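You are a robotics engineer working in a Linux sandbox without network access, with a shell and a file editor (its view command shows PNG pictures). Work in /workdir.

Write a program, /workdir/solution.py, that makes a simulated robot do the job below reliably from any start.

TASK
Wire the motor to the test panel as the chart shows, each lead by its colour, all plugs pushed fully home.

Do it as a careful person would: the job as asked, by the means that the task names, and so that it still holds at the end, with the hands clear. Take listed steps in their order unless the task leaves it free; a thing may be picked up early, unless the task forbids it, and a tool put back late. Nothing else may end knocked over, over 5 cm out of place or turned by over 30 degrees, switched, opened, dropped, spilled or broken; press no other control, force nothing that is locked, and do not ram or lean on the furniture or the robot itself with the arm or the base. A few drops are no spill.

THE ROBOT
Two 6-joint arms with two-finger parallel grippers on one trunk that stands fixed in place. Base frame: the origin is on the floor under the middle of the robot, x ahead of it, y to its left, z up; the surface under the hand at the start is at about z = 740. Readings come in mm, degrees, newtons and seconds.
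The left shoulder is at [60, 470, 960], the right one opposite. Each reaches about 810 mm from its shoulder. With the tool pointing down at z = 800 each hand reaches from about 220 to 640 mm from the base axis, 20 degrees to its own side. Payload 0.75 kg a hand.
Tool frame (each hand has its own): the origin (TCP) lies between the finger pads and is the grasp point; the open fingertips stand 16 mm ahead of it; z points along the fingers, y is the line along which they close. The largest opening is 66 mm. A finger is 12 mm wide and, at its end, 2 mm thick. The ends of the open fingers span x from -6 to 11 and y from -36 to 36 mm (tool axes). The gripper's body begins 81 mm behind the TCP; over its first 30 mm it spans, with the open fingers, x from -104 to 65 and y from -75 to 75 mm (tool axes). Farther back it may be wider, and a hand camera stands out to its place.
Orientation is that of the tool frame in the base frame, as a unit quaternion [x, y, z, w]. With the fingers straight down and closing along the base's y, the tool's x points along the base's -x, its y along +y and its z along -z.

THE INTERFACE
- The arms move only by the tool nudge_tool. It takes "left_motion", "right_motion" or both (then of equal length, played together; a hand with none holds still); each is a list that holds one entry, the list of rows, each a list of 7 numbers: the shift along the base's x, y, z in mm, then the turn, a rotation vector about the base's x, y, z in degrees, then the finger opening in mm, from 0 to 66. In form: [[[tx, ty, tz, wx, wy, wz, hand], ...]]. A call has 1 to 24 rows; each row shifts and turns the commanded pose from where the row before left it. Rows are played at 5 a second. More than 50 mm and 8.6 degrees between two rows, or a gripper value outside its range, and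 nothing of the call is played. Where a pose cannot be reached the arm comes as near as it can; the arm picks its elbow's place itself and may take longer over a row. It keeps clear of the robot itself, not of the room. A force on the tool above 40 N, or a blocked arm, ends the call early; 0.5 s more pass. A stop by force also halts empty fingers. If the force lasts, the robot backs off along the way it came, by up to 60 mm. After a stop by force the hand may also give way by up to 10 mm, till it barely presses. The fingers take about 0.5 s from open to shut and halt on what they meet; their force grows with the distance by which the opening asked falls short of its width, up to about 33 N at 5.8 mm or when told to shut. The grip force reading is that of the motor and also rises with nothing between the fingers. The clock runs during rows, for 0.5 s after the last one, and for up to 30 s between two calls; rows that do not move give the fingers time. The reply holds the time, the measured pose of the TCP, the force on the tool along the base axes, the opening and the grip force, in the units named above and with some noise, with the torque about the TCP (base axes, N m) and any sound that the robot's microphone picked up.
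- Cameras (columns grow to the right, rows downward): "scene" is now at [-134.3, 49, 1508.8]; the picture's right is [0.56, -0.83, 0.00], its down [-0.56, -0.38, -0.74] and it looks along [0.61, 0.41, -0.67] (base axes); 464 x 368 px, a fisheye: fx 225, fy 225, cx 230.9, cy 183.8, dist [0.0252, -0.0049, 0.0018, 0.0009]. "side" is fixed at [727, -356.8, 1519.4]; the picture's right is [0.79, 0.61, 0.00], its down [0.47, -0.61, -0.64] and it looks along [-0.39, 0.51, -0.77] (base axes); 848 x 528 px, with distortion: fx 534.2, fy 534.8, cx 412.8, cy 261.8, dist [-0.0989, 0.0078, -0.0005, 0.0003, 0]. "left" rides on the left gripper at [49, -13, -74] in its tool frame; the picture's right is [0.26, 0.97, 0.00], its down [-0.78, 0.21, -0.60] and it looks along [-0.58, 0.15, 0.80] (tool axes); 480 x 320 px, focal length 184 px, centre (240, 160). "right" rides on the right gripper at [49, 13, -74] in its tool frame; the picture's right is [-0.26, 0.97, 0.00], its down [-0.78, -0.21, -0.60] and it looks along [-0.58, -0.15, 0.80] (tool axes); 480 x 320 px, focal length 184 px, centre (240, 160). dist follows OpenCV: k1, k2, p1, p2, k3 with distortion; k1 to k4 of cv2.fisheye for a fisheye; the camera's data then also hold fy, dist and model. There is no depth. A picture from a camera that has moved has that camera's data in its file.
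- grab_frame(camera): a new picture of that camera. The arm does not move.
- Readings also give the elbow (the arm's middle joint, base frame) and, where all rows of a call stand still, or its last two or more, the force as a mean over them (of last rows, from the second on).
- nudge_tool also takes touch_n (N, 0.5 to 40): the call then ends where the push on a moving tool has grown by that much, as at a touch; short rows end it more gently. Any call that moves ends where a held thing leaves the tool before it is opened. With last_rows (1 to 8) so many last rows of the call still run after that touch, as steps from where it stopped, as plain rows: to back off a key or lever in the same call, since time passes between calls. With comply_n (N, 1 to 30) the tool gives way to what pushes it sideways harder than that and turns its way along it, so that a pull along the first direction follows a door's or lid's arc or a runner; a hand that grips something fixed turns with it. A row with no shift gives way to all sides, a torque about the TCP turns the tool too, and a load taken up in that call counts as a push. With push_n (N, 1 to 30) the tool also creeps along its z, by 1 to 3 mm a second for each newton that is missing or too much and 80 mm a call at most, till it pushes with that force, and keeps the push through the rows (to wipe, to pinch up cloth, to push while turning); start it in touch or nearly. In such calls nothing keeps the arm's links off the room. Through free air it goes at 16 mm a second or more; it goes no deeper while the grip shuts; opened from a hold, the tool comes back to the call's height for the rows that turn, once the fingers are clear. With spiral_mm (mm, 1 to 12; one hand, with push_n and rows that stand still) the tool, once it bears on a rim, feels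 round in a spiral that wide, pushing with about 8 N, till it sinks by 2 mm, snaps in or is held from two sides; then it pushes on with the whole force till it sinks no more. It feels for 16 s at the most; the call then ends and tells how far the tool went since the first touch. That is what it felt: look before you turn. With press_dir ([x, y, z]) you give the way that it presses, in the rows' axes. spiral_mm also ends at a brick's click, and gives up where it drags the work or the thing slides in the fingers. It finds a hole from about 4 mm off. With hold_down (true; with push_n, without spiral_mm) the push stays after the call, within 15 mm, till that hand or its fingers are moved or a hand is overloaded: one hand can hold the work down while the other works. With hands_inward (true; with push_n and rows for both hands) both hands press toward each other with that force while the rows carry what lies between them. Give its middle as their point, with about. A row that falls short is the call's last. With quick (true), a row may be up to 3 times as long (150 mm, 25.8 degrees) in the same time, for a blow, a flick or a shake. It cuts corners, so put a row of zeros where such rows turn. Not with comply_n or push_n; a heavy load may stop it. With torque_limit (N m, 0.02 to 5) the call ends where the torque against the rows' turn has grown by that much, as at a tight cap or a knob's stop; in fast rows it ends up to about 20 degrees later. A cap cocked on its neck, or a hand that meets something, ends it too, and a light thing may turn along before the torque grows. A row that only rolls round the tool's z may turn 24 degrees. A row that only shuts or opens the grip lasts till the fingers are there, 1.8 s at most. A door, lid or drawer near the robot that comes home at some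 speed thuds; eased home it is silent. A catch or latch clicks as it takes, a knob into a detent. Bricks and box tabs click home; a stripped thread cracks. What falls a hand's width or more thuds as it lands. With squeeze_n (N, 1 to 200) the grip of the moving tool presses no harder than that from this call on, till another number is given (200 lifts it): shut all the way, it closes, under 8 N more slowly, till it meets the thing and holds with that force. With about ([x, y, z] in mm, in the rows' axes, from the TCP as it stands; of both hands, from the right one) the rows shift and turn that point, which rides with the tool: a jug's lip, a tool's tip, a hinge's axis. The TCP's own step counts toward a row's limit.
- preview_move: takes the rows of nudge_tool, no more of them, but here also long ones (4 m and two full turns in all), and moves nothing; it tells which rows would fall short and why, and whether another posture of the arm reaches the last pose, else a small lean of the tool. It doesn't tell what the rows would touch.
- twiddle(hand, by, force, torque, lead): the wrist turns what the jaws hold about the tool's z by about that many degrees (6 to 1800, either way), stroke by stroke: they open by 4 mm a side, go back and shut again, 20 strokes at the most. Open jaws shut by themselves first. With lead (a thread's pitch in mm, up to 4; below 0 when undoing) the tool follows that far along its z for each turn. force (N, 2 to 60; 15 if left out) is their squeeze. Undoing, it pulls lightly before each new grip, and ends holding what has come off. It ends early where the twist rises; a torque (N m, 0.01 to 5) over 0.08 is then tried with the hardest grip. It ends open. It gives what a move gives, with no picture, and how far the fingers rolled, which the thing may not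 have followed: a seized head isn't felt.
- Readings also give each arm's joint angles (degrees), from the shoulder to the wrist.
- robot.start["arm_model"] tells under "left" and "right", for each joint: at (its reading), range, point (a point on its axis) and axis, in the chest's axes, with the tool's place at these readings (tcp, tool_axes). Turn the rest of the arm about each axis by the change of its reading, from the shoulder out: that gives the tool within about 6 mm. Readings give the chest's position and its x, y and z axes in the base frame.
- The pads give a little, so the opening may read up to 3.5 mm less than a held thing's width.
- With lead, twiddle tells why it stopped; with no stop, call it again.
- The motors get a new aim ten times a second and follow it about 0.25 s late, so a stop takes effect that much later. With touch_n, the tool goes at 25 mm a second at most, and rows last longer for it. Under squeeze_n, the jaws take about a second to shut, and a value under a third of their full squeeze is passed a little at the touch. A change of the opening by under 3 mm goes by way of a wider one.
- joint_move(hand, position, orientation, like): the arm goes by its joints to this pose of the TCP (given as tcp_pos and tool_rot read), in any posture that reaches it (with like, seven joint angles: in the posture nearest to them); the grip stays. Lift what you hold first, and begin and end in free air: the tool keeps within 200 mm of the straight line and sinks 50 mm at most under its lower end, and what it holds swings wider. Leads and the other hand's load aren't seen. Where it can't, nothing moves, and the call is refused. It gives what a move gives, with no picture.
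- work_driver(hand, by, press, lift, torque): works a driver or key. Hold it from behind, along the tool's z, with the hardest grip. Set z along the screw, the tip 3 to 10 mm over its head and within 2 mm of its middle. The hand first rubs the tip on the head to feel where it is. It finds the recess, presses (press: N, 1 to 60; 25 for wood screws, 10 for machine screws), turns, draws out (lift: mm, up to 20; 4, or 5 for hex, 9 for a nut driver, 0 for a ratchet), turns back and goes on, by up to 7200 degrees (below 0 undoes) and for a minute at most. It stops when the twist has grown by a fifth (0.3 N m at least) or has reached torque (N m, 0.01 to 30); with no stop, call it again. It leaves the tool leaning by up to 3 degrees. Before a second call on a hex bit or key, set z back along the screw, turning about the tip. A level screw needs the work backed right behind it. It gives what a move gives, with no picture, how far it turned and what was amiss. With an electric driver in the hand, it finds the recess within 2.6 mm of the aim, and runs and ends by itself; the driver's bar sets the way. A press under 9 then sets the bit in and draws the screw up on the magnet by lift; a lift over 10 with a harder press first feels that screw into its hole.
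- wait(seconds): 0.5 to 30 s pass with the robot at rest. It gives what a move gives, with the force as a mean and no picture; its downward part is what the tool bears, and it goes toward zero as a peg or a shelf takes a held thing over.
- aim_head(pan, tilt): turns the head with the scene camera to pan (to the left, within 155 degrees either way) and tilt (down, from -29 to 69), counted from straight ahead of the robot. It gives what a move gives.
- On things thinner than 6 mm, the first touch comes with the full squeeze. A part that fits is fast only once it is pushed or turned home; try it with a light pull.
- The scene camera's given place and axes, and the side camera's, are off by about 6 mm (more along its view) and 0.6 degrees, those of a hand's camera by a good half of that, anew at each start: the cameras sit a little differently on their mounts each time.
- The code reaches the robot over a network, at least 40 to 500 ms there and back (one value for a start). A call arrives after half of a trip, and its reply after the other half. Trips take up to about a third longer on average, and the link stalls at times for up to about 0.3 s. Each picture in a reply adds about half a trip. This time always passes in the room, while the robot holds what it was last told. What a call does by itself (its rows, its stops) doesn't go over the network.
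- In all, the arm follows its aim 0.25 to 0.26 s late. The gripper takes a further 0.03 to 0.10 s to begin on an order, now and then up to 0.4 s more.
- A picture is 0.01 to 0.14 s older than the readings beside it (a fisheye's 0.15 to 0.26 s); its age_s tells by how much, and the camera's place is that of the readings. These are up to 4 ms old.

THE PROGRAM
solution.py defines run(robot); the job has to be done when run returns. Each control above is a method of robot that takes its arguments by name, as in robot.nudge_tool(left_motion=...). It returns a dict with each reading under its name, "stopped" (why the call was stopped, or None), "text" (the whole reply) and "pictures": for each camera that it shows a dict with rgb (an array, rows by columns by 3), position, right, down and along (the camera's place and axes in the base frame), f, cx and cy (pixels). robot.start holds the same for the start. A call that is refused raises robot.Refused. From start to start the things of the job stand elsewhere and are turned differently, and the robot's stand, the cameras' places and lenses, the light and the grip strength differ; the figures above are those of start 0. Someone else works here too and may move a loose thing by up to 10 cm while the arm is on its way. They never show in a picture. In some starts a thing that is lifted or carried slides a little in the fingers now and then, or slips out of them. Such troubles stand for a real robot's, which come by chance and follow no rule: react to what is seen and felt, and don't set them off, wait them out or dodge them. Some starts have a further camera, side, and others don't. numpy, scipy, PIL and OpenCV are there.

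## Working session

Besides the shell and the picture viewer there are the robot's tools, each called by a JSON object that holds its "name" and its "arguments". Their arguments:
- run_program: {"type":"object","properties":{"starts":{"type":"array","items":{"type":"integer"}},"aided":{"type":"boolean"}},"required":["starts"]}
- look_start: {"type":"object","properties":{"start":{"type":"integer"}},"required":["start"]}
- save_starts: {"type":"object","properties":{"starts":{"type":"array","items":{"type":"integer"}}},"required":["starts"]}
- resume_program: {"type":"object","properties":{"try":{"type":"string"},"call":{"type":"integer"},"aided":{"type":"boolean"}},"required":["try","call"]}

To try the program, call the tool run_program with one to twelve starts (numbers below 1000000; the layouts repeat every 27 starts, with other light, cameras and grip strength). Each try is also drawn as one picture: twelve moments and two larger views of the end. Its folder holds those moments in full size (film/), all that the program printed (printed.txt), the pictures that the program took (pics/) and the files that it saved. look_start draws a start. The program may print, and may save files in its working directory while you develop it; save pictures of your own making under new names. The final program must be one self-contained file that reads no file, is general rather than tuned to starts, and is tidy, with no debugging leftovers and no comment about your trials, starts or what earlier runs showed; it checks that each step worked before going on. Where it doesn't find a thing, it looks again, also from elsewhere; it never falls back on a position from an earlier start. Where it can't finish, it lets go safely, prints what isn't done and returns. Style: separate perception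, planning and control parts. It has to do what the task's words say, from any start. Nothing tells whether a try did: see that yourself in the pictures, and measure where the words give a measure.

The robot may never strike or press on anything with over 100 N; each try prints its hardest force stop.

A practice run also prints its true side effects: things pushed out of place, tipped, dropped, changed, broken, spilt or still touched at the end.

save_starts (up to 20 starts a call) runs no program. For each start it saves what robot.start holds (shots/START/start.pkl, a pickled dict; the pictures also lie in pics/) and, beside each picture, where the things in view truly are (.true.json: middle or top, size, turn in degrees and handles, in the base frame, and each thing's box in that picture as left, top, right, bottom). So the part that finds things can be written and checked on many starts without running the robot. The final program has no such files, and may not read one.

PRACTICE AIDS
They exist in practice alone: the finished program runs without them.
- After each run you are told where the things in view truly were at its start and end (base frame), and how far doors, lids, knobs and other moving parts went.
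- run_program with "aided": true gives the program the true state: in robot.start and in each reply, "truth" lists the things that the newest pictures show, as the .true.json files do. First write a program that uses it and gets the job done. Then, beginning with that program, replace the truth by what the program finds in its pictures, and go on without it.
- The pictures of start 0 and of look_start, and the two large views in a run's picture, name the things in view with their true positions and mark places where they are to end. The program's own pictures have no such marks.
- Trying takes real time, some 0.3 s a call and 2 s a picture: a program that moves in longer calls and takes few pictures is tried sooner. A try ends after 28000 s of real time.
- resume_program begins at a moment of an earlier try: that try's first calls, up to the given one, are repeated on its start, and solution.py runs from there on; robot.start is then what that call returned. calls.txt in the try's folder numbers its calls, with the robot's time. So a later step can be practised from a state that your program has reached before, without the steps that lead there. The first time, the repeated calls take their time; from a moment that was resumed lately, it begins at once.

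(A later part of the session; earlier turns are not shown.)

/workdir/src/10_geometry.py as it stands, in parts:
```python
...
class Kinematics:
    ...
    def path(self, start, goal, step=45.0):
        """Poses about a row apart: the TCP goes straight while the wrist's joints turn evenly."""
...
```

```bash
cd /workdir && cat dev/t72.py; for s in 270023 270027; do ls runs/027_start$s runs/027_start$s/film | head -40; ls runs/027_start$s/pics | tail -24; done
```

```text
exec(open('/workdir/dev/load.py').read())
import os
def pics(run,hand):
    F=sorted(glob.glob(f'/workdir/runs/{run}/pics/*_{hand}.png'),key=lambda f:int(os.path.basename(f).split('_')[0]))
    return {int(os.path.basename(f).split('_')[0]):f for f in F}
def hv(f,hand,w):
    j=json.load(open(f[:-3]+'json')); j=j.get('camera',j) if isinstance(j.get('camera'),dict) else j
    return HandView(dict(j,rgb=cv2.imread(f)[...,::-1]),hand,w)
if __name__=='__main__':
  P=pics('024_start270017','left'); V=[hv(P[n],'left',66) for n in list(P)[1:6]]; m=fit_mount(V); print(list(P)[1:6],nominal_mount('left').step_to(m)); ims=[]
  for W in (V,[hv(P[n],'left',10.5) for n in (177,)]):
    im=cv2.resize(bgr(255*(np.mean([v.rgb for v in W],axis=0)/255)**.6),None,fx=2,fy=2,interpolation=cv2.INTER_CUBIC)
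    for side in (1,-1):
        for line, bright, last in ((FINGER_BACK, (1, side, 1), 11), (FINGER_EDGE, (0, -side, 0), 22)):
            e=straight_edge(*on_finger(line, side, W[0].width), bright, 3.0)[0:last]
            for u in (V[0].project(e.points,m)+.5)*2-.5: cv2.circle(im,tuple(np.round(u).astype(int)),1,(255,0,255),-1)
    ims.append(im[40:540,130:830])
  cv2.imwrite('/workdir/tmp/a.png',np.hstack(ims))
runs/027_start270023:
calls.txt
film
film.png
pics
printed.txt
solution.py

runs/027_start270023/film:
00_0s.png
01_21s.png
02_58s.png
03_86s.png
04_114s.png
05_164s.png
06_209s.png
07_297s.png
08_373s.png
09_463s.png
10_635s.png
11_699s.png
467_left.json
467_left.png
469_left.json
469_left.png
473_left.json
473_left.png
475_left.json
475_left.png
484_left.json
484_left.png
489_left.json
489_left.png
502_left.json
502_left.png
504_left.json
504_left.png
506_left.json
506_left.png
508_left.json
508_left.png
510_left.json
510_left.png
513_right.json
513_right.png
runs/027_start270027:
calls.txt
film
film.png
pics
printed.txt
solution.py

runs/027_start270027/film:
00_0s.png
01_32s.png
02_58s.png
03_97s.png
04_140s.png
05_206s.png
06_257s.png
07_357s.png
08_495s.png
09_648s.png
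10_723s.png
11_846s.png
486_left.json
486_left.png
488_left.json
488_left.png
492_left.json
492_left.png
494_left.json
494_left.png
504_left.json
504_left.png
510_left.json
510_left.png
521_left.json
521_left.png
523_left.json
523_left.png
525_left.json
525_left.png
527_left.json
527_left.png
529_left.json
529_left.png
531_left.json
531_left.png
```

View /workdir/runs/027_start270027/film.png

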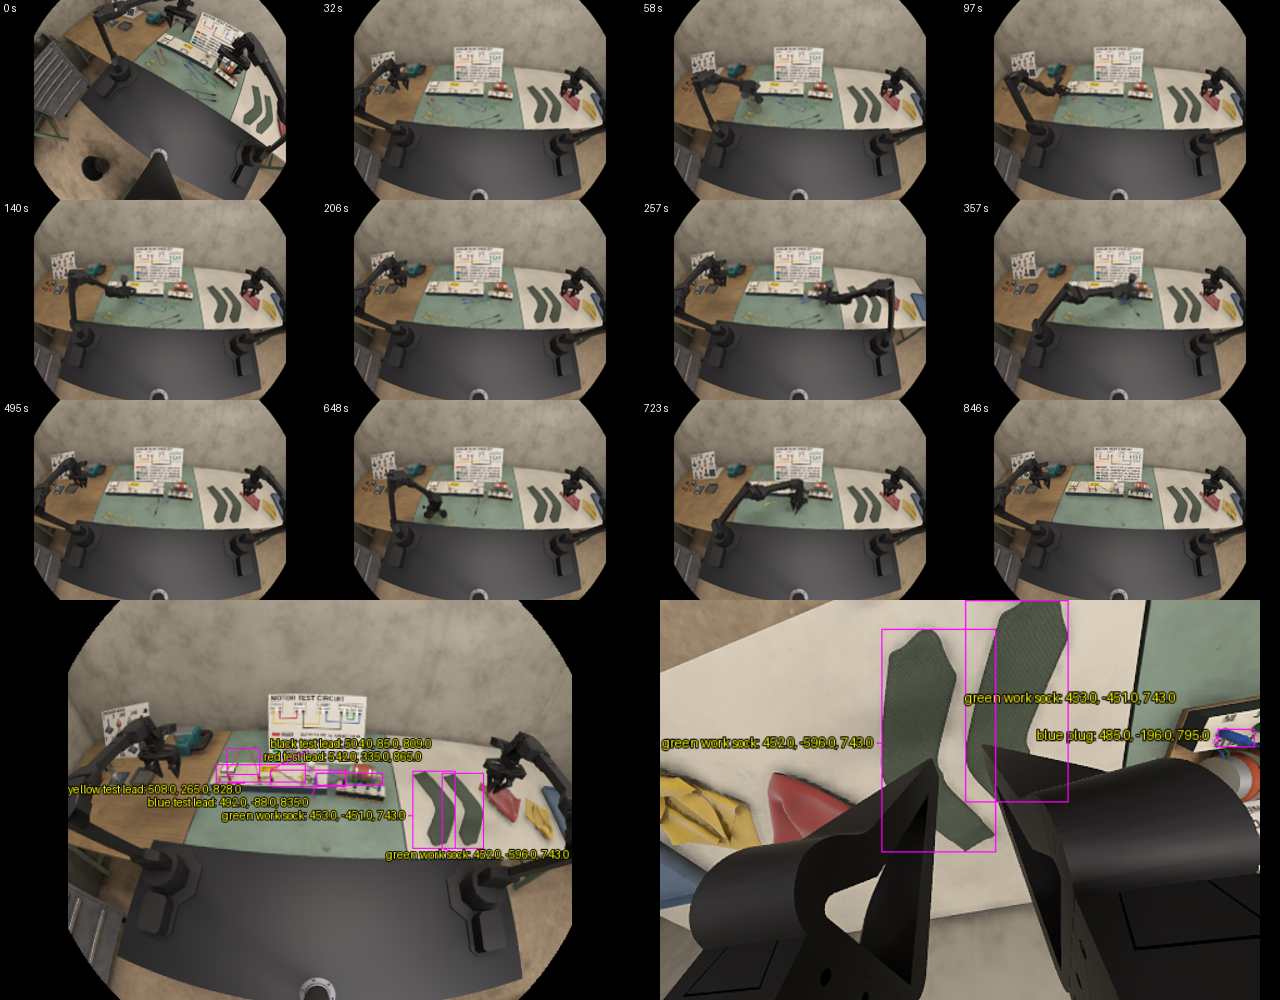

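```bash
cd /workdir && python3 - <<'E'
import cv2,numpy as np
F=['runs/027_start270023/pics/504_left.png','runs/027_start270023/pics/506_left.png','runs/027_start270027/pics/523_left.png','runs/027_start270027/pics/525_left.png']
I=[cv2.resize(cv2.imread(f)[70:210,130:350],None,fx=3.2,fy=3.2,interpolation=cv2.INTER_CUBIC) for f in F]
for i,f in zip(I,F): cv2.putText(i,f[9:],(5,18),0,.6,(255,0,255),2)
cv2.imwrite('tmp/a.png',np.vstack([np.hstack(I[:2]),np.hstack(I[2:])]))
E
```

```text
(no output)
```

View /workdir/tmp/a.png

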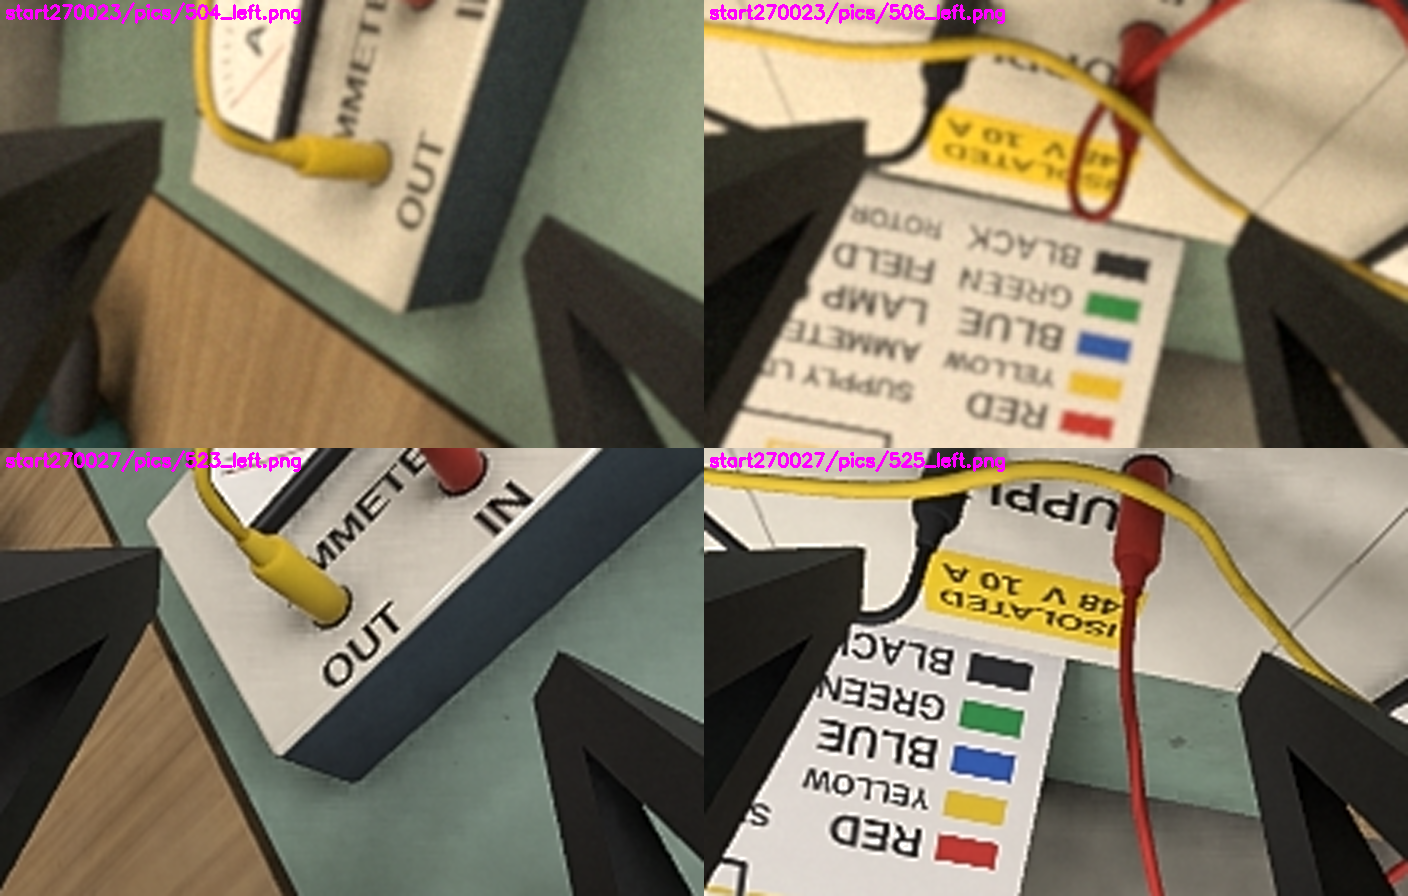

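```bash
cd /workdir && python3 - <<'E'
import cv2,numpy as np
F=['runs/027_start270023/pics/506_left.png','runs/027_start270027/pics/523_left.png']
I=[cv2.resize((255*(cv2.imread(f)[20:140,170:300]/255)**.6).astype('u1'),None,fx=5,fy=5,interpolation=cv2.INTER_CUBIC) for f in F]
cv2.imwrite('tmp/a.png',np.hstack(I))
E
tail -3 runs/027_start270023/calls.txt; tail -3 runs/027_start270027/calls.txt
```

```text
464 695.9 s nudge_tool
465 696.0 s grab_frame
466 698.8 s nudge_tool
478 840.8 s nudge_tool
479 841.1 s grab_frame
480 845.6 s nudge_tool
```

View /workdir/tmp/a.png

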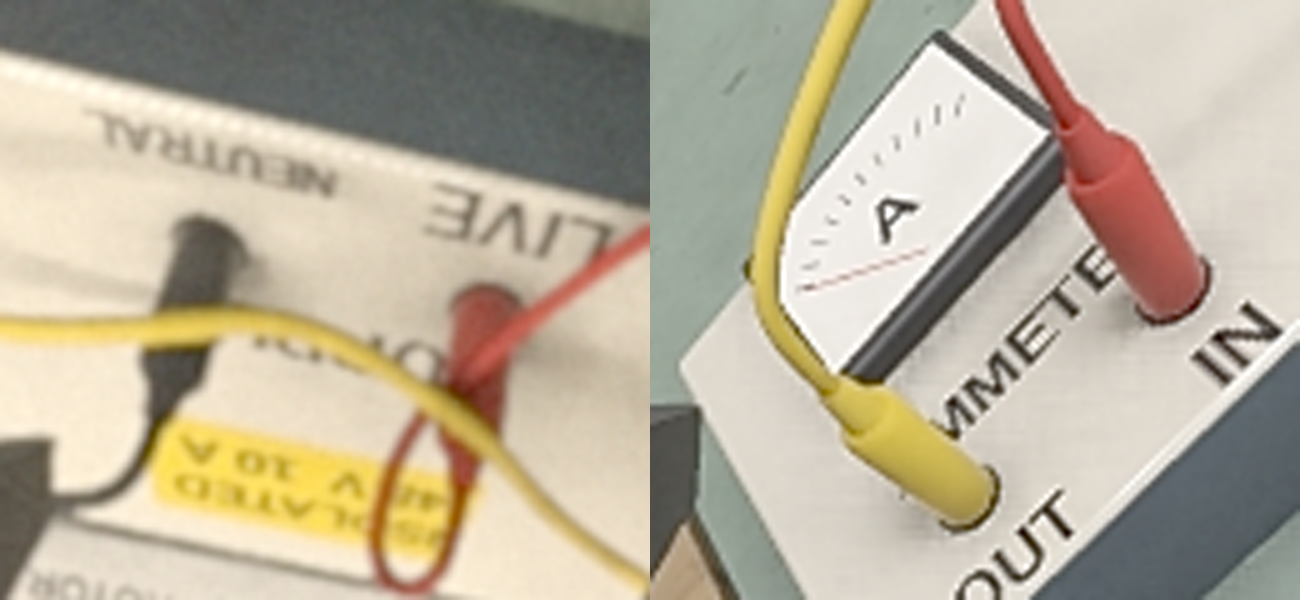

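{"name": "run_program", "arguments": {"starts": [270035,270036,270037,270038,270039,270040,270041,270042,270043,270044,270045,270046]}}

```text
start 270035: the program ran to its end; ended at 689 s after 441 calls; force stops 0; side effects: none; picture: runs/028_start270035/film.png
truly, at the start (base frame, mm): red test lead middle [461.0, 119.0, 743.0]; red plug middle [462.0, 212.0, 746.0], turned 164.0 degrees; red plug middle [505.0, 201.0, 746.0], turned -9.0 degrees; yellow test lead middle [368.0, 94.0, 742.0]; yellow plug middle [309.0, 217.0, 746.0], turned -165.0 degrees; yellow plug middle [351.0, 230.0, 746.0], turned 17.0 degrees; blue test lead middle [497.0, -226.0, 742.0]; blue plug middle [448.0, -121.0, 746.0], turned -155.0 degrees; blue plug middle [488.0, -102.0, 746.0], turned -155.0 degrees; green test lead middle [431.0, -226.0, 743.0]; green plug middle [420.0, -308.0, 746.0], turned 8.0 degrees; green plug middle [464.0, -302.0, 746.0], turned -173.0 degrees; black test lead middle [307.0, -219.0, 742.0]; black plug middle [332.0, -349.0, 746.0], turned -160.0 degrees; black plug middle [373.0, -334.0, 746.0], turned 22.0 degrees; rewound motor middle [599.0, -334.0, 785.0], turned -95.0 degrees
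truly, at the end (base frame, mm): red test lead middle [544.0, 125.0, 814.0]; red plug middle [560.0, 205.0, 795.0], turned 47.0 degrees; red plug middle [560.0, 75.0, 795.0], turned -29.0 degrees; yellow test lead middle [538.0, 105.0, 823.0]; yellow plug middle [560.0, -100.0, 795.0], turned -55.0 degrees; yellow plug middle [560.0, 255.0, 795.0], turned -169.0 degrees; blue test lead middle [565.0, -286.0, 826.0]; blue plug middle [548.0, -399.0, 795.0], turned 23.0 degrees; blue plug middle [560.0, -150.0, 795.0], turned -17.0 degrees; green test lead middle [590.0, -326.0, 850.0]; green plug middle [556.0, -305.0, 795.0], turned -178.0 degrees; green plug middle [552.0, -355.0, 795.0], turned -177.0 degrees; black test lead middle [566.0, -116.0, 829.0]; black plug middle [560.0, -262.0, 795.0], turned -177.0 degrees; black plug middle [560.0, 25.0, 795.0], turned -130.0 degrees; green work sock middle [503.0, -651.0, 743.0], its own corners (two of the hem, then the upper outer ends) [[319.0, -598.0, 746.0], [500.0, -740.0, 742.0], [705.0, -647.0, 744.0], [669.0, -576.0, 747.0]], the middle of its top edge [477.0, -636.0, 743.0], 100% lying open
All ten plugs are home.

start 270036: the program ran to its end; ended at 757 s after 429 calls; force stops 0; side effects: none; picture: runs/028_start270036/film.png
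truly, at the start (base frame, mm): red test lead middle [511.0, 169.0, 743.0]; red plug middle [481.0, 238.0, 746.0], turned -145.0 degrees; red plug middle [482.0, 258.0, 746.0], turned 52.0 degrees; yellow test lead middle [388.0, 110.0, 742.0]; yellow plug middle [322.0, 230.0, 746.0], turned -162.0 degrees; yellow plug middle [364.0, 245.0, 746.0], turned 21.0 degrees; blue test lead middle [483.0, -112.0, 745.0]; blue plug middle [441.0, 0.0, 746.0], turned -166.0 degrees; blue plug middle [484.0, 11.0, 746.0], turned -166.0 degrees; green test lead middle [479.0, -119.0, 743.0]; green plug middle [441.0, -192.0, 746.0], turned -10.0 degrees; green plug middle [484.0, -201.0, 746.0], turned -10.0 degrees; black test lead middle [295.0, -140.0, 742.0]; black plug middle [295.0, -272.0, 746.0], turned -171.0 degrees; black plug middle [339.0, -265.0, 746.0], turned 11.0 degrees; rewound motor middle [602.0, -214.0, 785.0], turned -87.0 degrees
truly, at the end (base frame, mm): red test lead middle [547.0, 238.0, 857.0]; red plug middle [560.0, 305.0, 795.0], turned 77.0 degrees; red plug middle [560.0, 175.0, 795.0], turned -24.0 degrees; yellow test lead middle [566.0, 163.0, 833.0]; yellow plug middle [560.0, 355.0, 795.0], turned -176.0 degrees; blue test lead middle [540.0, -183.0, 799.0]; blue plug middle [561.0, -285.0, 795.0], turned -30.0 degrees; blue plug middle [560.0, -50.0, 795.0], turned -121.0 degrees; green test lead middle [586.0, -224.0, 855.0]; green plug middle [556.0, -191.0, 795.0], turned -165.0 degrees; green plug middle [559.0, -241.0, 795.0], turned -48.0 degrees; black test lead middle [549.0, -15.0, 816.0]; black plug middle [554.0, -147.0, 795.0], turned -174.0 degrees; black plug middle [560.0, 125.0, 795.0], turned -114.0 degrees; green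 work sock middle [503.0, -551.0, 743.0], its own corners (two of the hem, then the upper outer ends) [[319.0, -498.0, 746.0], [500.0, -640.0, 742.0], [705.0, -547.0, 744.0], [669.0, -476.0, 747.0]], the middle of its top edge [476.0, -537.0, 743.0], 100% lying open; green work sock middle [502.0, -696.0, 743.0], its own corners (two of the hem, then the upper outer ends) [[320.0, -637.0, 746.0], [496.0, -785.0, 742.0], [704.0, -699.0, 744.0], [670.0, -627.0, 747.0]], the middle of its top edge [476.0, -681.0, 743.0], 100% lying open
All ten plugs are home.

start 270037: the program ran to its end; ended at 709 s after 393 calls; force stops 0; side effects: none; picture: runs/028_start270037/film.png
truly, at the start (base frame, mm): red test lead middle [426.0, 128.0, 743.0]; red plug middle [390.0, 202.0, 746.0], turned 6.0 degrees; red plug middle [434.0, 199.0, 746.0], turned -3.0 degrees; yellow test lead middle [326.0, 86.0, 742.0]; yellow plug middle [302.0, 197.0, 746.0], turned -146.0 degrees; yellow plug middle [338.0, 221.0, 746.0], turned 35.0 degrees; blue test lead middle [345.0, -14.0, 742.0]; blue plug middle [384.0, 103.0, 746.0], turned 152.0 degrees; blue plug middle [422.0, 80.0, 746.0], turned 149.0 degrees; green test lead middle [445.0, -142.0, 743.0]; green plug middle [407.0, -215.0, 746.0], turned -11.0 degrees; green plug middle [449.0, -225.0, 746.0], turned 168.0 degrees; black test lead middle [324.0, -173.0, 742.0]; black plug middle [273.0, -295.0, 746.0], turned -10.0 degrees; black plug middle [314.0, -304.0, 746.0], turned -10.0 degrees; rewound motor middle [581.0, -274.0, 785.0], turned -83.0 degrees
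truly, at the end (base frame, mm): red test lead middle [542.0, 200.0, 842.0]; red plug middle [510.0, 255.0, 795.0], turned -5.0 degrees; red plug middle [510.0, 125.0, 795.0], turned -20.0 degrees; yellow test lead middle [505.0, 111.0, 821.0]; yellow plug middle [510.0, -50.0, 795.0], turned -32.0 degrees; yellow plug middle [510.0, 305.0, 795.0], turned -41.0 degrees; blue test lead middle [556.0, -229.0, 847.0]; blue plug middle [510.0, -100.0, 795.0], turned -26.0 degrees; blue plug middle [545.0, -348.0, 795.0], turned -158.0 degrees; green test lead middle [570.0, -278.0, 840.0]; green plug middle [539.0, -304.0, 795.0], turned 177.0 degrees; green plug middle [533.0, -255.0, 795.0], turned -162.0 degrees; black test lead middle [527.0, -50.0, 819.0]; black plug middle [528.0, -211.0, 795.0], turned 176.0 degrees; black plug middle [510.0, 75.0, 795.0], turned 19.0 degrees; green work sock middle [453.0, -601.0, 743.0], its own corners (two of the hem, then the upper outer ends) [[269.0, -548.0, 746.0], [450.0, -690.0, 742.0], [655.0, -597.0, 744.0], [619.0, -526.0, 747.0]], the middle of its top edge [426.0, -586.0, 743.0], 100% lying open
All ten plugs are home.

start 270038: the program ran to its end; ended at 817 s after 536 calls; force stops 0; side effects: none; picture: runs/028_start270038/film.png
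truly, at the start (base frame, mm): red test lead middle [462.0, 275.0, 743.0]; red plug middle [440.0, 365.0, 746.0], turned 179.0 degrees; red plug middle [484.0, 365.0, 746.0], turned 3.0 degrees; yellow test lead middle [414.0, 200.0, 742.0]; yellow plug middle [345.0, 318.0, 746.0], turned -160.0 degrees; yellow plug middle [386.0, 334.0, 746.0], turned 22.0 degrees; blue test lead middle [363.0, -11.0, 744.0]; blue plug middle [316.0, 103.0, 746.0], turned 7.0 degrees; blue plug middle [360.0, 108.0, 746.0], turned -173.0 degrees; green test lead middle [451.0, 4.0, 743.0]; green plug middle [411.0, -68.0, 746.0], turned -13.0 degrees; green plug middle [454.0, -78.0, 746.0], turned 166.0 degrees; black test lead middle [346.0, 19.0, 742.0]; black plug middle [293.0, -87.0, 746.0], turned -173.0 degrees; black plug middle [337.0, -81.0, 746.0], turned -177.0 degrees; rewound motor middle [624.0, -122.0, 785.0], turned -78.0 degrees
truly, at the end (base frame, mm): red test lead middle [565.0, 339.0, 867.0]; red plug middle [560.0, 405.0, 795.0], turned 16.0 degrees; red plug middle [560.0, 275.0, 795.0], turned -4.0 degrees; yellow test lead middle [546.0, 263.0, 826.0]; yellow plug middle [560.0, 100.0, 795.0], turned -17.0 degrees; yellow plug middle [560.0, 455.0, 795.0], turned -177.0 degrees; blue test lead middle [602.0, -74.0, 849.0]; blue plug middle [595.0, -199.0, 795.0], turned 131.0 degrees; blue plug middle [560.0, 50.0, 795.0], turned -151.0 degrees; green test lead middle [617.0, -119.0, 843.0]; green plug middle [575.0, -107.0, 795.0], turned -163.0 degrees; green plug middle [586.0, -156.0, 795.0], turned -169.0 degrees; black test lead middle [575.0, 81.0, 833.0]; black plug middle [566.0, -64.0, 795.0], turned -171.0 degrees; black plug middle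 [560.0, 225.0, 795.0], turned 20.0 degrees; green work sock middle [503.0, -451.0, 743.0], its own corners (two of the hem, then the upper outer ends) [[319.0, -398.0, 746.0], [500.0, -540.0, 742.0], [705.0, -447.0, 744.0], [669.0, -376.0, 747.0]], the middle of its top edge [476.0, -437.0, 743.0], 100% lying open
All ten plugs are home.

start 270039: the program ran to its end; ended at 623 s after 397 calls; force stops 0; side effects: none; picture: runs/028_start270039/film.png
truly, at the start (base frame, mm): red test lead middle [360.0, 305.0, 743.0]; red plug middle [311.0, 384.0, 746.0], turned -163.0 degrees; red plug middle [353.0, 398.0, 746.0], turned 21.0 degrees; yellow test lead middle [365.0, 170.0, 742.0]; yellow plug middle [265.0, 264.0, 746.0], turned -144.0 degrees; yellow plug middle [300.0, 291.0, 746.0], turned 38.0 degrees; blue test lead middle [286.0, -66.0, 742.0]; blue plug middle [337.0, 44.0, 746.0], turned 147.0 degrees; blue plug middle [374.0, 20.0, 746.0], turned 144.0 degrees; green test lead middle [405.0, -61.0, 743.0]; green plug middle [361.0, -130.0, 746.0], turned -18.0 degrees; green plug middle [403.0, -145.0, 746.0], turned 160.0 degrees; black test lead middle [222.0, -28.0, 743.0]; black plug middle [209.0, -164.0, 746.0], turned -176.0 degrees; black plug middle [257.0, -151.0, 749.0], turned -55.0 degrees; rewound motor middle [525.0, -171.0, 785.0], turned -102.0 degrees
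truly, at the end (base frame, mm): red test lead middle [490.0, 288.0, 843.0]; red plug middle [460.0, 355.0, 795.0], turned -48.0 degrees; red plug middle [460.0, 225.0, 795.0], turned -63.0 degrees; yellow test lead middle [452.0, 209.0, 827.0]; yellow plug middle [460.0, 50.0, 795.0], turned -27.0 degrees; yellow plug middle [460.0, 405.0, 795.0], turned 175.0 degrees; blue test lead middle [459.0, -115.0, 877.0]; blue plug middle [460.0, 0.0, 795.0], turned -23.0 degrees; blue plug middle [467.0, -229.0, 795.0], turned -57.0 degrees; green test lead middle [507.0, -177.0, 851.0]; green plug middle [486.0, -137.0, 795.0], turned -165.0 degrees; green plug middle [476.0, -186.0, 795.0], turned -75.0 degrees; black test lead middle [468.0, 42.0, 820.0]; black plug middle [496.0, -94.0, 795.0], turned 114.0 degrees; black plug middle [460.0, 175.0, 795.0], turned -55.0 degrees; green work sock middle [403.0, -501.0, 743.0], its own corners (two of the hem, then the upper outer ends) [[219.0, -448.0, 746.0], [400.0, -590.0, 742.0], [605.0, -497.0, 744.0], [569.0, -426.0, 747.0]], the middle of its top edge [376.0, -486.0, 743.0], 100% lying open
All ten plugs are home.

start 270040: the program ran to its end; ended at 765 s after 475 calls; force stops 0; side effects: none; picture: runs/028_start270040/film.png
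truly, at the start (base frame, mm): red test lead middle [326.0, 237.0, 743.0]; red plug middle [308.0, 329.0, 746.0], turned 177.0 degrees; red plug middle [352.0, 327.0, 746.0], turned 2.0 degrees; yellow test lead middle [326.0, 371.0, 742.0]; yellow plug middle [351.0, 462.0, 746.0], turned -159.0 degrees; yellow plug middle [392.0, 478.0, 746.0], turned 23.0 degrees; blue test lead middle [259.0, -24.0, 743.0]; blue plug middle [305.0, 91.0, 746.0], turned -135.0 degrees; blue plug middle [341.0, 65.0, 746.0], turned 101.0 degrees; green test lead middle [398.0, -38.0, 743.0]; green plug middle [343.0, -99.0, 746.0], turned -26.0 degrees; green plug middle [382.0, -119.0, 746.0], turned 153.0 degrees; black test lead middle [254.0, -28.0, 744.0]; black plug middle [203.0, -156.0, 746.0], turned -110.0 degrees; black plug middle [262.0, -155.0, 746.0], turned -18.0 degrees; rewound motor middle [498.0, -115.0, 785.0], turned -95.0 degrees
truly, at the end (base frame, mm): red test lead middle [482.0, 339.0, 857.0]; red plug middle [460.0, 275.0, 795.0], turned -12.0 degrees; red plug middle [460.0, 405.0, 795.0], turned -162.0 degrees; yellow test lead middle [461.0, 261.0, 837.0]; yellow plug middle [460.0, 100.0, 795.0], turned -30.0 degrees; yellow plug middle [460.0, 455.0, 795.0], turned -79.0 degrees; blue test lead middle [441.0, -54.0, 810.0]; blue plug middle [447.0, -179.0, 795.0], turned 177.0 degrees; blue plug middle [460.0, 50.0, 795.0], turned 114.0 degrees; green test lead middle [480.0, -118.0, 854.0]; green plug middle [451.0, -136.0, 795.0], turned 160.0 degrees; green plug middle [455.0, -86.0, 795.0], turned 153.0 degrees; black test lead middle [447.0, 69.0, 808.0]; black plug middle [459.0, -42.0, 795.0], turned 156.0 degrees; black plug middle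 [460.0, 225.0, 795.0], turned -18.0 degrees; green work sock middle [403.0, -451.0, 743.0], its own corners (two of the hem, then the upper outer ends) [[219.0, -398.0, 746.0], [400.0, -540.0, 742.0], [605.0, -447.0, 744.0], [569.0, -376.0, 747.0]], the middle of its top edge [376.0, -436.0, 743.0], 100% lying open
All ten plugs are home.

start 270041: the program ran to its end; ended at 748 s after 448 calls; force stops 0; side effects: none; picture: runs/028_start270041/film.png
truly, at the start (base frame, mm): red test lead middle [490.0, 101.0, 743.0]; red plug middle [428.0, 170.0, 746.0], turned -153.0 degrees; red plug middle [466.0, 191.0, 746.0], turned 35.0 degrees; yellow test lead middle [386.0, 169.0, 742.0]; yellow plug middle [421.0, 298.0, 746.0], turned 160.0 degrees; yellow plug middle [463.0, 285.0, 746.0], turned -17.0 degrees; blue test lead middle [501.0, -154.0, 761.0]; blue plug middle [486.0, -38.0, 746.0], turned 178.0 degrees; blue plug middle [529.0, -39.0, 746.0], turned 0.0 degrees; green test lead middle [447.0, -170.0, 744.0]; green plug middle [397.0, -236.0, 746.0], turned 159.0 degrees; green plug middle [437.0, -252.0, 746.0], turned 159.0 degrees; black test lead middle [435.0, -250.0, 742.0]; black plug middle [368.0, -364.0, 746.0], turned 159.0 degrees; black plug middle [409.0, -380.0, 746.0], turned -18.0 degrees; rewound motor middle [591.0, -254.0, 785.0], turned -86.0 degrees
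truly, at the end (base frame, mm): red test lead middle [562.0, 176.0, 817.0]; red plug middle [560.0, 125.0, 795.0], turned -24.0 degrees; red plug middle [560.0, 255.0, 795.0], turned -106.0 degrees; yellow test lead middle [554.0, 112.0, 828.0]; yellow plug middle [560.0, -50.0, 795.0], turned -23.0 degrees; yellow plug middle [560.0, 305.0, 795.0], turned 174.0 degrees; blue test lead middle [558.0, -221.0, 840.0]; blue plug middle [560.0, -100.0, 795.0], turned -3.0 degrees; green test lead middle [567.0, -233.0, 846.0]; green plug middle [544.0, -232.0, 795.0], turned 178.0 degrees; green plug middle [548.0, -282.0, 795.0], turned -125.0 degrees; black test lead middle [564.0, -46.0, 833.0]; black plug middle [541.0, -188.0, 795.0], turned -169.0 degrees; black plug middle [560.0, 75.0, 795.0], turned -5.0 degrees; rewound motor middle [591.0, -254.0, 785.0], turned -86.0 degrees; green work sock middle [503.0, -601.0, 743.0], its own corners (two of the hem, then the upper outer ends) [[319.0, -548.0, 746.0], [500.0, -690.0, 742.0], [705.0, -597.0, 744.0], [669.0, -526.0, 747.0]], the middle of its top edge [476.0, -587.0, 743.0], 100% lying open
All ten plugs are home.

start 270042: the program ran to its end; ended at 813 s after 499 calls; force stops 0; side effects: none; picture: runs/028_start270042/film.png
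truly, at the start (base frame, mm): red test lead middle [399.0, 299.0, 743.0]; red plug middle [415.0, 391.0, 746.0], turned 152.0 degrees; yellow test lead middle [270.0, 175.0, 737.0]; yellow plug middle [298.0, 309.0, 746.0], turned -22.0 degrees; yellow plug middle [338.0, 292.0, 746.0], turned -22.0 degrees; blue test lead middle [459.0, 13.0, 742.0]; blue plug middle [384.0, 110.0, 746.0], turned -152.0 degrees; blue plug middle [422.0, 130.0, 746.0], turned -155.0 degrees; green test lead middle [460.0, -118.0, 743.0]; green plug middle [440.0, -199.0, 746.0], turned 2.0 degrees; green plug middle [484.0, -197.0, 746.0], turned -179.0 degrees; black test lead middle [277.0, -14.0, 740.0]; black plug middle [327.0, -136.0, 746.0], turned -147.0 degrees; black plug middle [364.0, -112.0, 746.0], turned -148.0 degrees; rewound motor middle [603.0, -190.0, 785.0], turned -107.0 degrees
truly, at the end (base frame, mm): red test lead middle [594.0, 287.0, 842.0]; red plug middle [560.0, 355.0, 795.0], turned -39.0 degrees; yellow test lead middle [551.0, 212.0, 832.0]; yellow plug middle [560.0, 50.0, 795.0], turned 18.0 degrees; yellow plug middle [560.0, 405.0, 795.0], turned -167.0 degrees; blue test lead middle [594.0, -138.0, 858.0]; blue plug middle [560.0, 0.0, 795.0], turned 5.0 degrees; blue plug middle [540.0, -242.0, 795.0], turned -149.0 degrees; green test lead middle [581.0, -199.0, 849.0]; green plug middle [553.0, -200.0, 795.0], turned 140.0 degrees; green plug middle [568.0, -152.0, 795.0], turned -167.0 degrees; black test lead middle [569.0, 35.0, 838.0]; black plug middle [581.0, -110.0, 795.0], turned 166.0 degrees; black plug middle [560.0, 175.0, 795.0], turned -46.0 degrees; green work sock middle [503.0, -501.0, 743.0], its own corners (two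 of the hem, then the upper outer ends) [[319.0, -448.0, 746.0], [500.0, -590.0, 742.0], [705.0, -497.0, 744.0], [669.0, -426.0, 747.0]], the middle of its top edge [477.0, -486.0, 743.0], 100% lying open; green work sock middle [502.0, -646.0, 743.0], its own corners (two of the hem, then the upper outer ends) [[320.0, -587.0, 746.0], [496.0, -734.0, 742.0], [704.0, -649.0, 744.0], [671.0, -577.0, 747.0]], the middle of its top edge [476.0, -630.0, 743.0], 100% lying open
All ten plugs are home.

start 270043: the program ran to its end; ended at 695 s after 439 calls; force stops 0; side effects: none; picture: runs/028_start270043/film.png
truly, at the start (base frame, mm): red test lead middle [378.0, 210.0, 743.0]; red plug middle [418.0, 293.0, 746.0], turned 137.0 degrees; red plug middle [453.0, 265.0, 746.0], turned -48.0 degrees; yellow test lead middle [425.0, 255.0, 745.0]; yellow plug middle [360.0, 374.0, 746.0], turned -178.0 degrees; yellow plug middle [402.0, 387.0, 746.0], turned -163.0 degrees; blue test lead middle [385.0, -128.0, 748.0]; blue plug middle [411.0, 11.0, 746.0], turned -18.0 degrees; blue plug middle [466.0, -58.0, 749.0], turned -23.0 degrees; green test lead middle [430.0, -257.0, 743.0]; green plug middle [406.0, -337.0, 746.0], turned -1.0 degrees; green plug middle [450.0, -338.0, 746.0], turned 178.0 degrees; black test lead middle [428.0, -54.0, 742.0]; black plug middle [346.0, -169.0, 746.0], turned 157.0 degrees; black plug middle [399.0, -174.0, 746.0], turned 150.0 degrees; rewound motor middle [608.0, -212.0, 785.0], turned -104.0 degrees
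truly, at the end (base frame, mm): red test lead middle [554.0, 226.0, 813.0]; red plug middle [560.0, 175.0, 795.0], turned 7.0 degrees; red plug middle [560.0, 305.0, 795.0], turned -116.0 degrees; yellow test lead middle [563.0, 166.0, 835.0]; yellow plug middle [560.0, 355.0, 795.0], turned 112.0 degrees; yellow plug middle [560.0, 0.0, 795.0], turned -28.0 degrees; blue test lead middle [569.0, -147.0, 835.0]; blue plug middle [547.0, -268.0, 795.0], turned 32.0 degrees; blue plug middle [560.0, -50.0, 795.0], turned 22.0 degrees; green test lead middle [597.0, -212.0, 839.0]; green plug middle [558.0, -226.0, 795.0], turned -176.0 degrees; green plug middle [570.0, -177.0, 795.0], turned -137.0 degrees; black test lead middle [546.0, -3.0, 800.0]; black plug middle [581.0, -134.0, 795.0], turned 175.0 degrees; black plug middle [560.0, 125.0, 795.0], turned -120.0 degrees; green work sock middle [503.0, -551.0, 743.0], its own corners (two of the hem, then the upper outer ends) [[319.0, -498.0, 746.0], [500.0, -640.0, 742.0], [705.0, -547.0, 744.0], [669.0, -476.0, 747.0]], the middle of its top edge [476.0, -537.0, 743.0], 100% lying open
All ten plugs are home.

start 270044: the program ran to its end; ended at 630 s after 385 calls; force stops 0; side effects: none; picture: runs/028_start270044/film.png
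truly, at the start (base frame, mm): red test lead middle [410.0, 168.0, 743.0]; red plug middle [429.0, 259.0, 746.0], turned 149.0 degrees; red plug middle [469.0, 241.0, 746.0], turned 147.0 degrees; yellow test lead middle [337.0, 69.0, 744.0]; yellow plug middle [313.0, 191.0, 746.0], turned -179.0 degrees; yellow plug middle [357.0, 192.0, 746.0], turned -178.0 degrees; blue test lead middle [400.0, -121.0, 742.0]; blue plug middle [328.0, -23.0, 746.0], turned 38.0 degrees; blue plug middle [367.0, -3.0, 746.0], turned 26.0 degrees; green test lead middle [455.0, -196.0, 744.0]; green plug middle [417.0, -270.0, 746.0], turned -19.0 degrees; green plug middle [460.0, -279.0, 746.0], turned -12.0 degrees; black test lead middle [355.0, -250.0, 742.0]; black plug middle [324.0, -378.0, 746.0], turned 176.0 degrees; black plug middle [368.0, -381.0, 746.0], turned -1.0 degrees; rewound motor middle [581.0, -262.0, 785.0], turned -94.0 degrees
truly, at the end (base frame, mm): red test lead middle [564.0, 171.0, 818.0]; red plug middle [560.0, 125.0, 795.0], turned -22.0 degrees; red plug middle [560.0, 255.0, 795.0], turned -82.0 degrees; yellow test lead middle [546.0, 110.0, 814.0]; yellow plug middle [560.0, -50.0, 795.0], turned -28.0 degrees; yellow plug middle [560.0, 305.0, 795.0], turned 158.0 degrees; blue test lead middle [550.0, -220.0, 823.0]; blue plug middle [560.0, -100.0, 795.0], turned -10.0 degrees; blue plug middle [532.0, -328.0, 795.0], turned -152.0 degrees; green test lead middle [560.0, -283.0, 838.0]; green plug middle [534.0, -284.0, 795.0], turned -176.0 degrees; green plug middle [538.0, -235.0, 795.0], turned -159.0 degrees; black test lead middle [567.0, -48.0, 816.0]; black plug middle [540.0, -191.0, 795.0], turned 170.0 degrees; black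 plug middle [560.0, 75.0, 795.0], turned 9.0 degrees; green work sock middle [503.0, -601.0, 743.0], its own corners (two of the hem, then the upper outer ends) [[319.0, -548.0, 746.0], [500.0, -690.0, 742.0], [705.0, -597.0, 744.0], [669.0, -526.0, 747.0]], the middle of its top edge [477.0, -586.0, 743.0], 100% lying open
All ten plugs are home.

start 270045: the program ran to its end; ended at 778 s after 467 calls; force stops 0; side effects: none; picture: runs/028_start270045/film.png
truly, at the start (base frame, mm): red test lead middle [527.0, 35.0, 743.0]; red plug middle [465.0, 104.0, 746.0], turned -154.0 degrees; red plug middle [504.0, 125.0, 746.0], turned 34.0 degrees; yellow test lead middle [419.0, 113.0, 742.0]; yellow plug middle [422.0, 247.0, 746.0], turned 175.0 degrees; yellow plug middle [466.0, 244.0, 746.0], turned -3.0 degrees; blue test lead middle [476.0, -196.0, 742.0]; blue plug middle [524.0, -84.0, 746.0], turned 146.0 degrees; blue plug middle [561.0, -108.0, 746.0], turned 143.0 degrees; green test lead middle [538.0, -308.0, 743.0]; green plug middle [497.0, -380.0, 746.0], turned -14.0 degrees; green plug middle [539.0, -391.0, 746.0], turned 165.0 degrees; black test lead middle [394.0, -184.0, 742.0]; black plug middle [356.0, -311.0, 746.0], turned 173.0 degrees; black plug middle [399.0, -316.0, 746.0], turned -6.0 degrees; rewound motor middle [659.0, -326.0, 785.0], turned -78.0 degrees
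truly, at the end (base frame, mm): red test lead middle [609.0, 137.0, 864.0]; red plug middle [610.0, 75.0, 795.0], turned -8.0 degrees; red plug middle [610.0, 205.0, 795.0], turned -50.0 degrees; yellow test lead middle [593.0, 63.0, 828.0]; yellow plug middle [610.0, -100.0, 795.0], turned -7.0 degrees; yellow plug middle [610.0, 255.0, 795.0], turned 146.0 degrees; blue test lead middle [667.0, -276.0, 841.0]; blue plug middle [629.0, -403.0, 795.0], turned 84.0 degrees; blue plug middle [610.0, -150.0, 795.0], turned -21.0 degrees; green test lead middle [645.0, -325.0, 859.0]; green plug middle [610.0, -311.0, 795.0], turned -129.0 degrees; green plug middle [620.0, -360.0, 795.0], turned -119.0 degrees; black test lead middle [633.0, -122.0, 846.0]; black plug middle [601.0, -268.0, 795.0], turned -180.0 degrees; black plug middle [610.0, 25.0, 795.0], turned -139.0 degrees; green work sock middle [553.0, -651.0, 743.0], its own corners (two of the hem, then the upper outer ends) [[369.0, -598.0, 746.0], [550.0, -740.0, 742.0], [755.0, -647.0, 744.0], [719.0, -576.0, 747.0]], the middle of its top edge [526.0, -637.0, 743.0], 100% lying open
All ten plugs are home.

start 270046: the program ran to its end; ended at 768 s after 492 calls; force stops 0; side effects: none; picture: runs/028_start270046/film.png
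truly, at the start (base frame, mm): red test lead middle [417.0, 146.0, 743.0]; red plug middle [389.0, 223.0, 746.0], turned -167.0 degrees; red plug middle [431.0, 233.0, 746.0], turned -169.0 degrees; yellow test lead middle [338.0, 171.0, 742.0]; yellow plug middle [277.0, 287.0, 746.0], turned -150.0 degrees; yellow plug middle [315.0, 309.0, 746.0], turned 31.0 degrees; blue test lead middle [356.0, -8.0, 744.0]; blue plug middle [418.0, 98.0, 746.0], turned 141.0 degrees; blue plug middle [450.0, 69.0, 746.0], turned 147.0 degrees; green test lead middle [366.0, -233.0, 743.0]; green plug middle [376.0, -316.0, 746.0], turned 25.0 degrees; green plug middle [416.0, -298.0, 746.0], turned -156.0 degrees; black test lead middle [319.0, -79.0, 744.0]; black plug middle [285.0, -203.0, 746.0], turned -178.0 degrees; black plug middle [329.0, -214.0, 746.0], turned 171.0 degrees; rewound motor middle [558.0, -299.0, 785.0], turned -109.0 degrees
truly, at the end (base frame, mm): yellow test lead middle [506.0, 120.0, 832.0]; yellow plug middle [510.0, 305.0, 795.0], turned 99.0 degrees; yellow plug middle [510.0, -50.0, 795.0], turned -25.0 degrees; blue test lead middle [502.0, -248.0, 812.0]; blue plug middle [510.0, -100.0, 795.0], turned -101.0 degrees; green test lead middle [548.0, -297.0, 840.0]; green plug middle [524.0, -260.0, 795.0], turned -172.0 degrees; green plug middle [508.0, -307.0, 795.0], turned -109.0 degrees; black test lead middle [512.0, -98.0, 825.0]; black plug middle [539.0, -219.0, 795.0], turned 150.0 degrees; black plug middle [510.0, 75.0, 795.0], turned 156.0 degrees; green work sock middle [453.0, -601.0, 743.0], its own corners (two of the hem, then the upper outer ends) [[269.0, -548.0, 746.0], [450.0, -690.0, 742.0], [655.0, -597.0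, 744.0], [619.0, -526.0, 747.0]], the middle of its top edge [426.0, -586.0, 743.0], 100% lying open; green work sock middle [452.0, -746.0, 743.0], its own corners (two of the hem, then the upper outer ends) [[270.0, -687.0, 746.0], [446.0, -835.0, 742.0], [654.0, -749.0, 744.0], [620.0, -677.0, 747.0]], the middle of its top edge [426.0, -730.0, 743.0], 100% lying open; rewound motor middle [558.0, -299.0, 785.0], turned -109.0 degrees; scrap tin middle [545.0, 780.0, 757.0], turned -90.0 degrees
All ten plugs are home.
```

```bash
cd /workdir && cat > dev/insp.py <<'E'
import cv2,numpy as np,glob,os,sys
I=[]
for a in sys.argv[1:]:
    run,k=a.split(':')
    F=sorted(glob.glob(f'runs/{run}/pics/*.png'),key=lambda f:int(os.path.basename(f).split('_')[0]))
    f=F[-5+int(k)]
    i=cv2.resize((255*(cv2.imread(f)[20:160,165:315]/255)**.6).astype('u1'),None,fx=3.3,fy=3.3,interpolation=cv2.INTER_CUBIC)
    cv2.putText(i,f[14:],(5,18),0,.6,(255,0,255),2); I.append(i)
while len(I)%3: I.append(I[0]*0)
cv2.imwrite('tmp/a.png',np.vstack([np.hstack(I[j:j+3]) for j in range(0,len(I),3)]))
E
python3 dev/insp.py 028_start270036:2 028_start270041:4 028_start270042:1 028_start270046:0 028_start270046:1 028_start270046:4
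```

```text
(no output)
```

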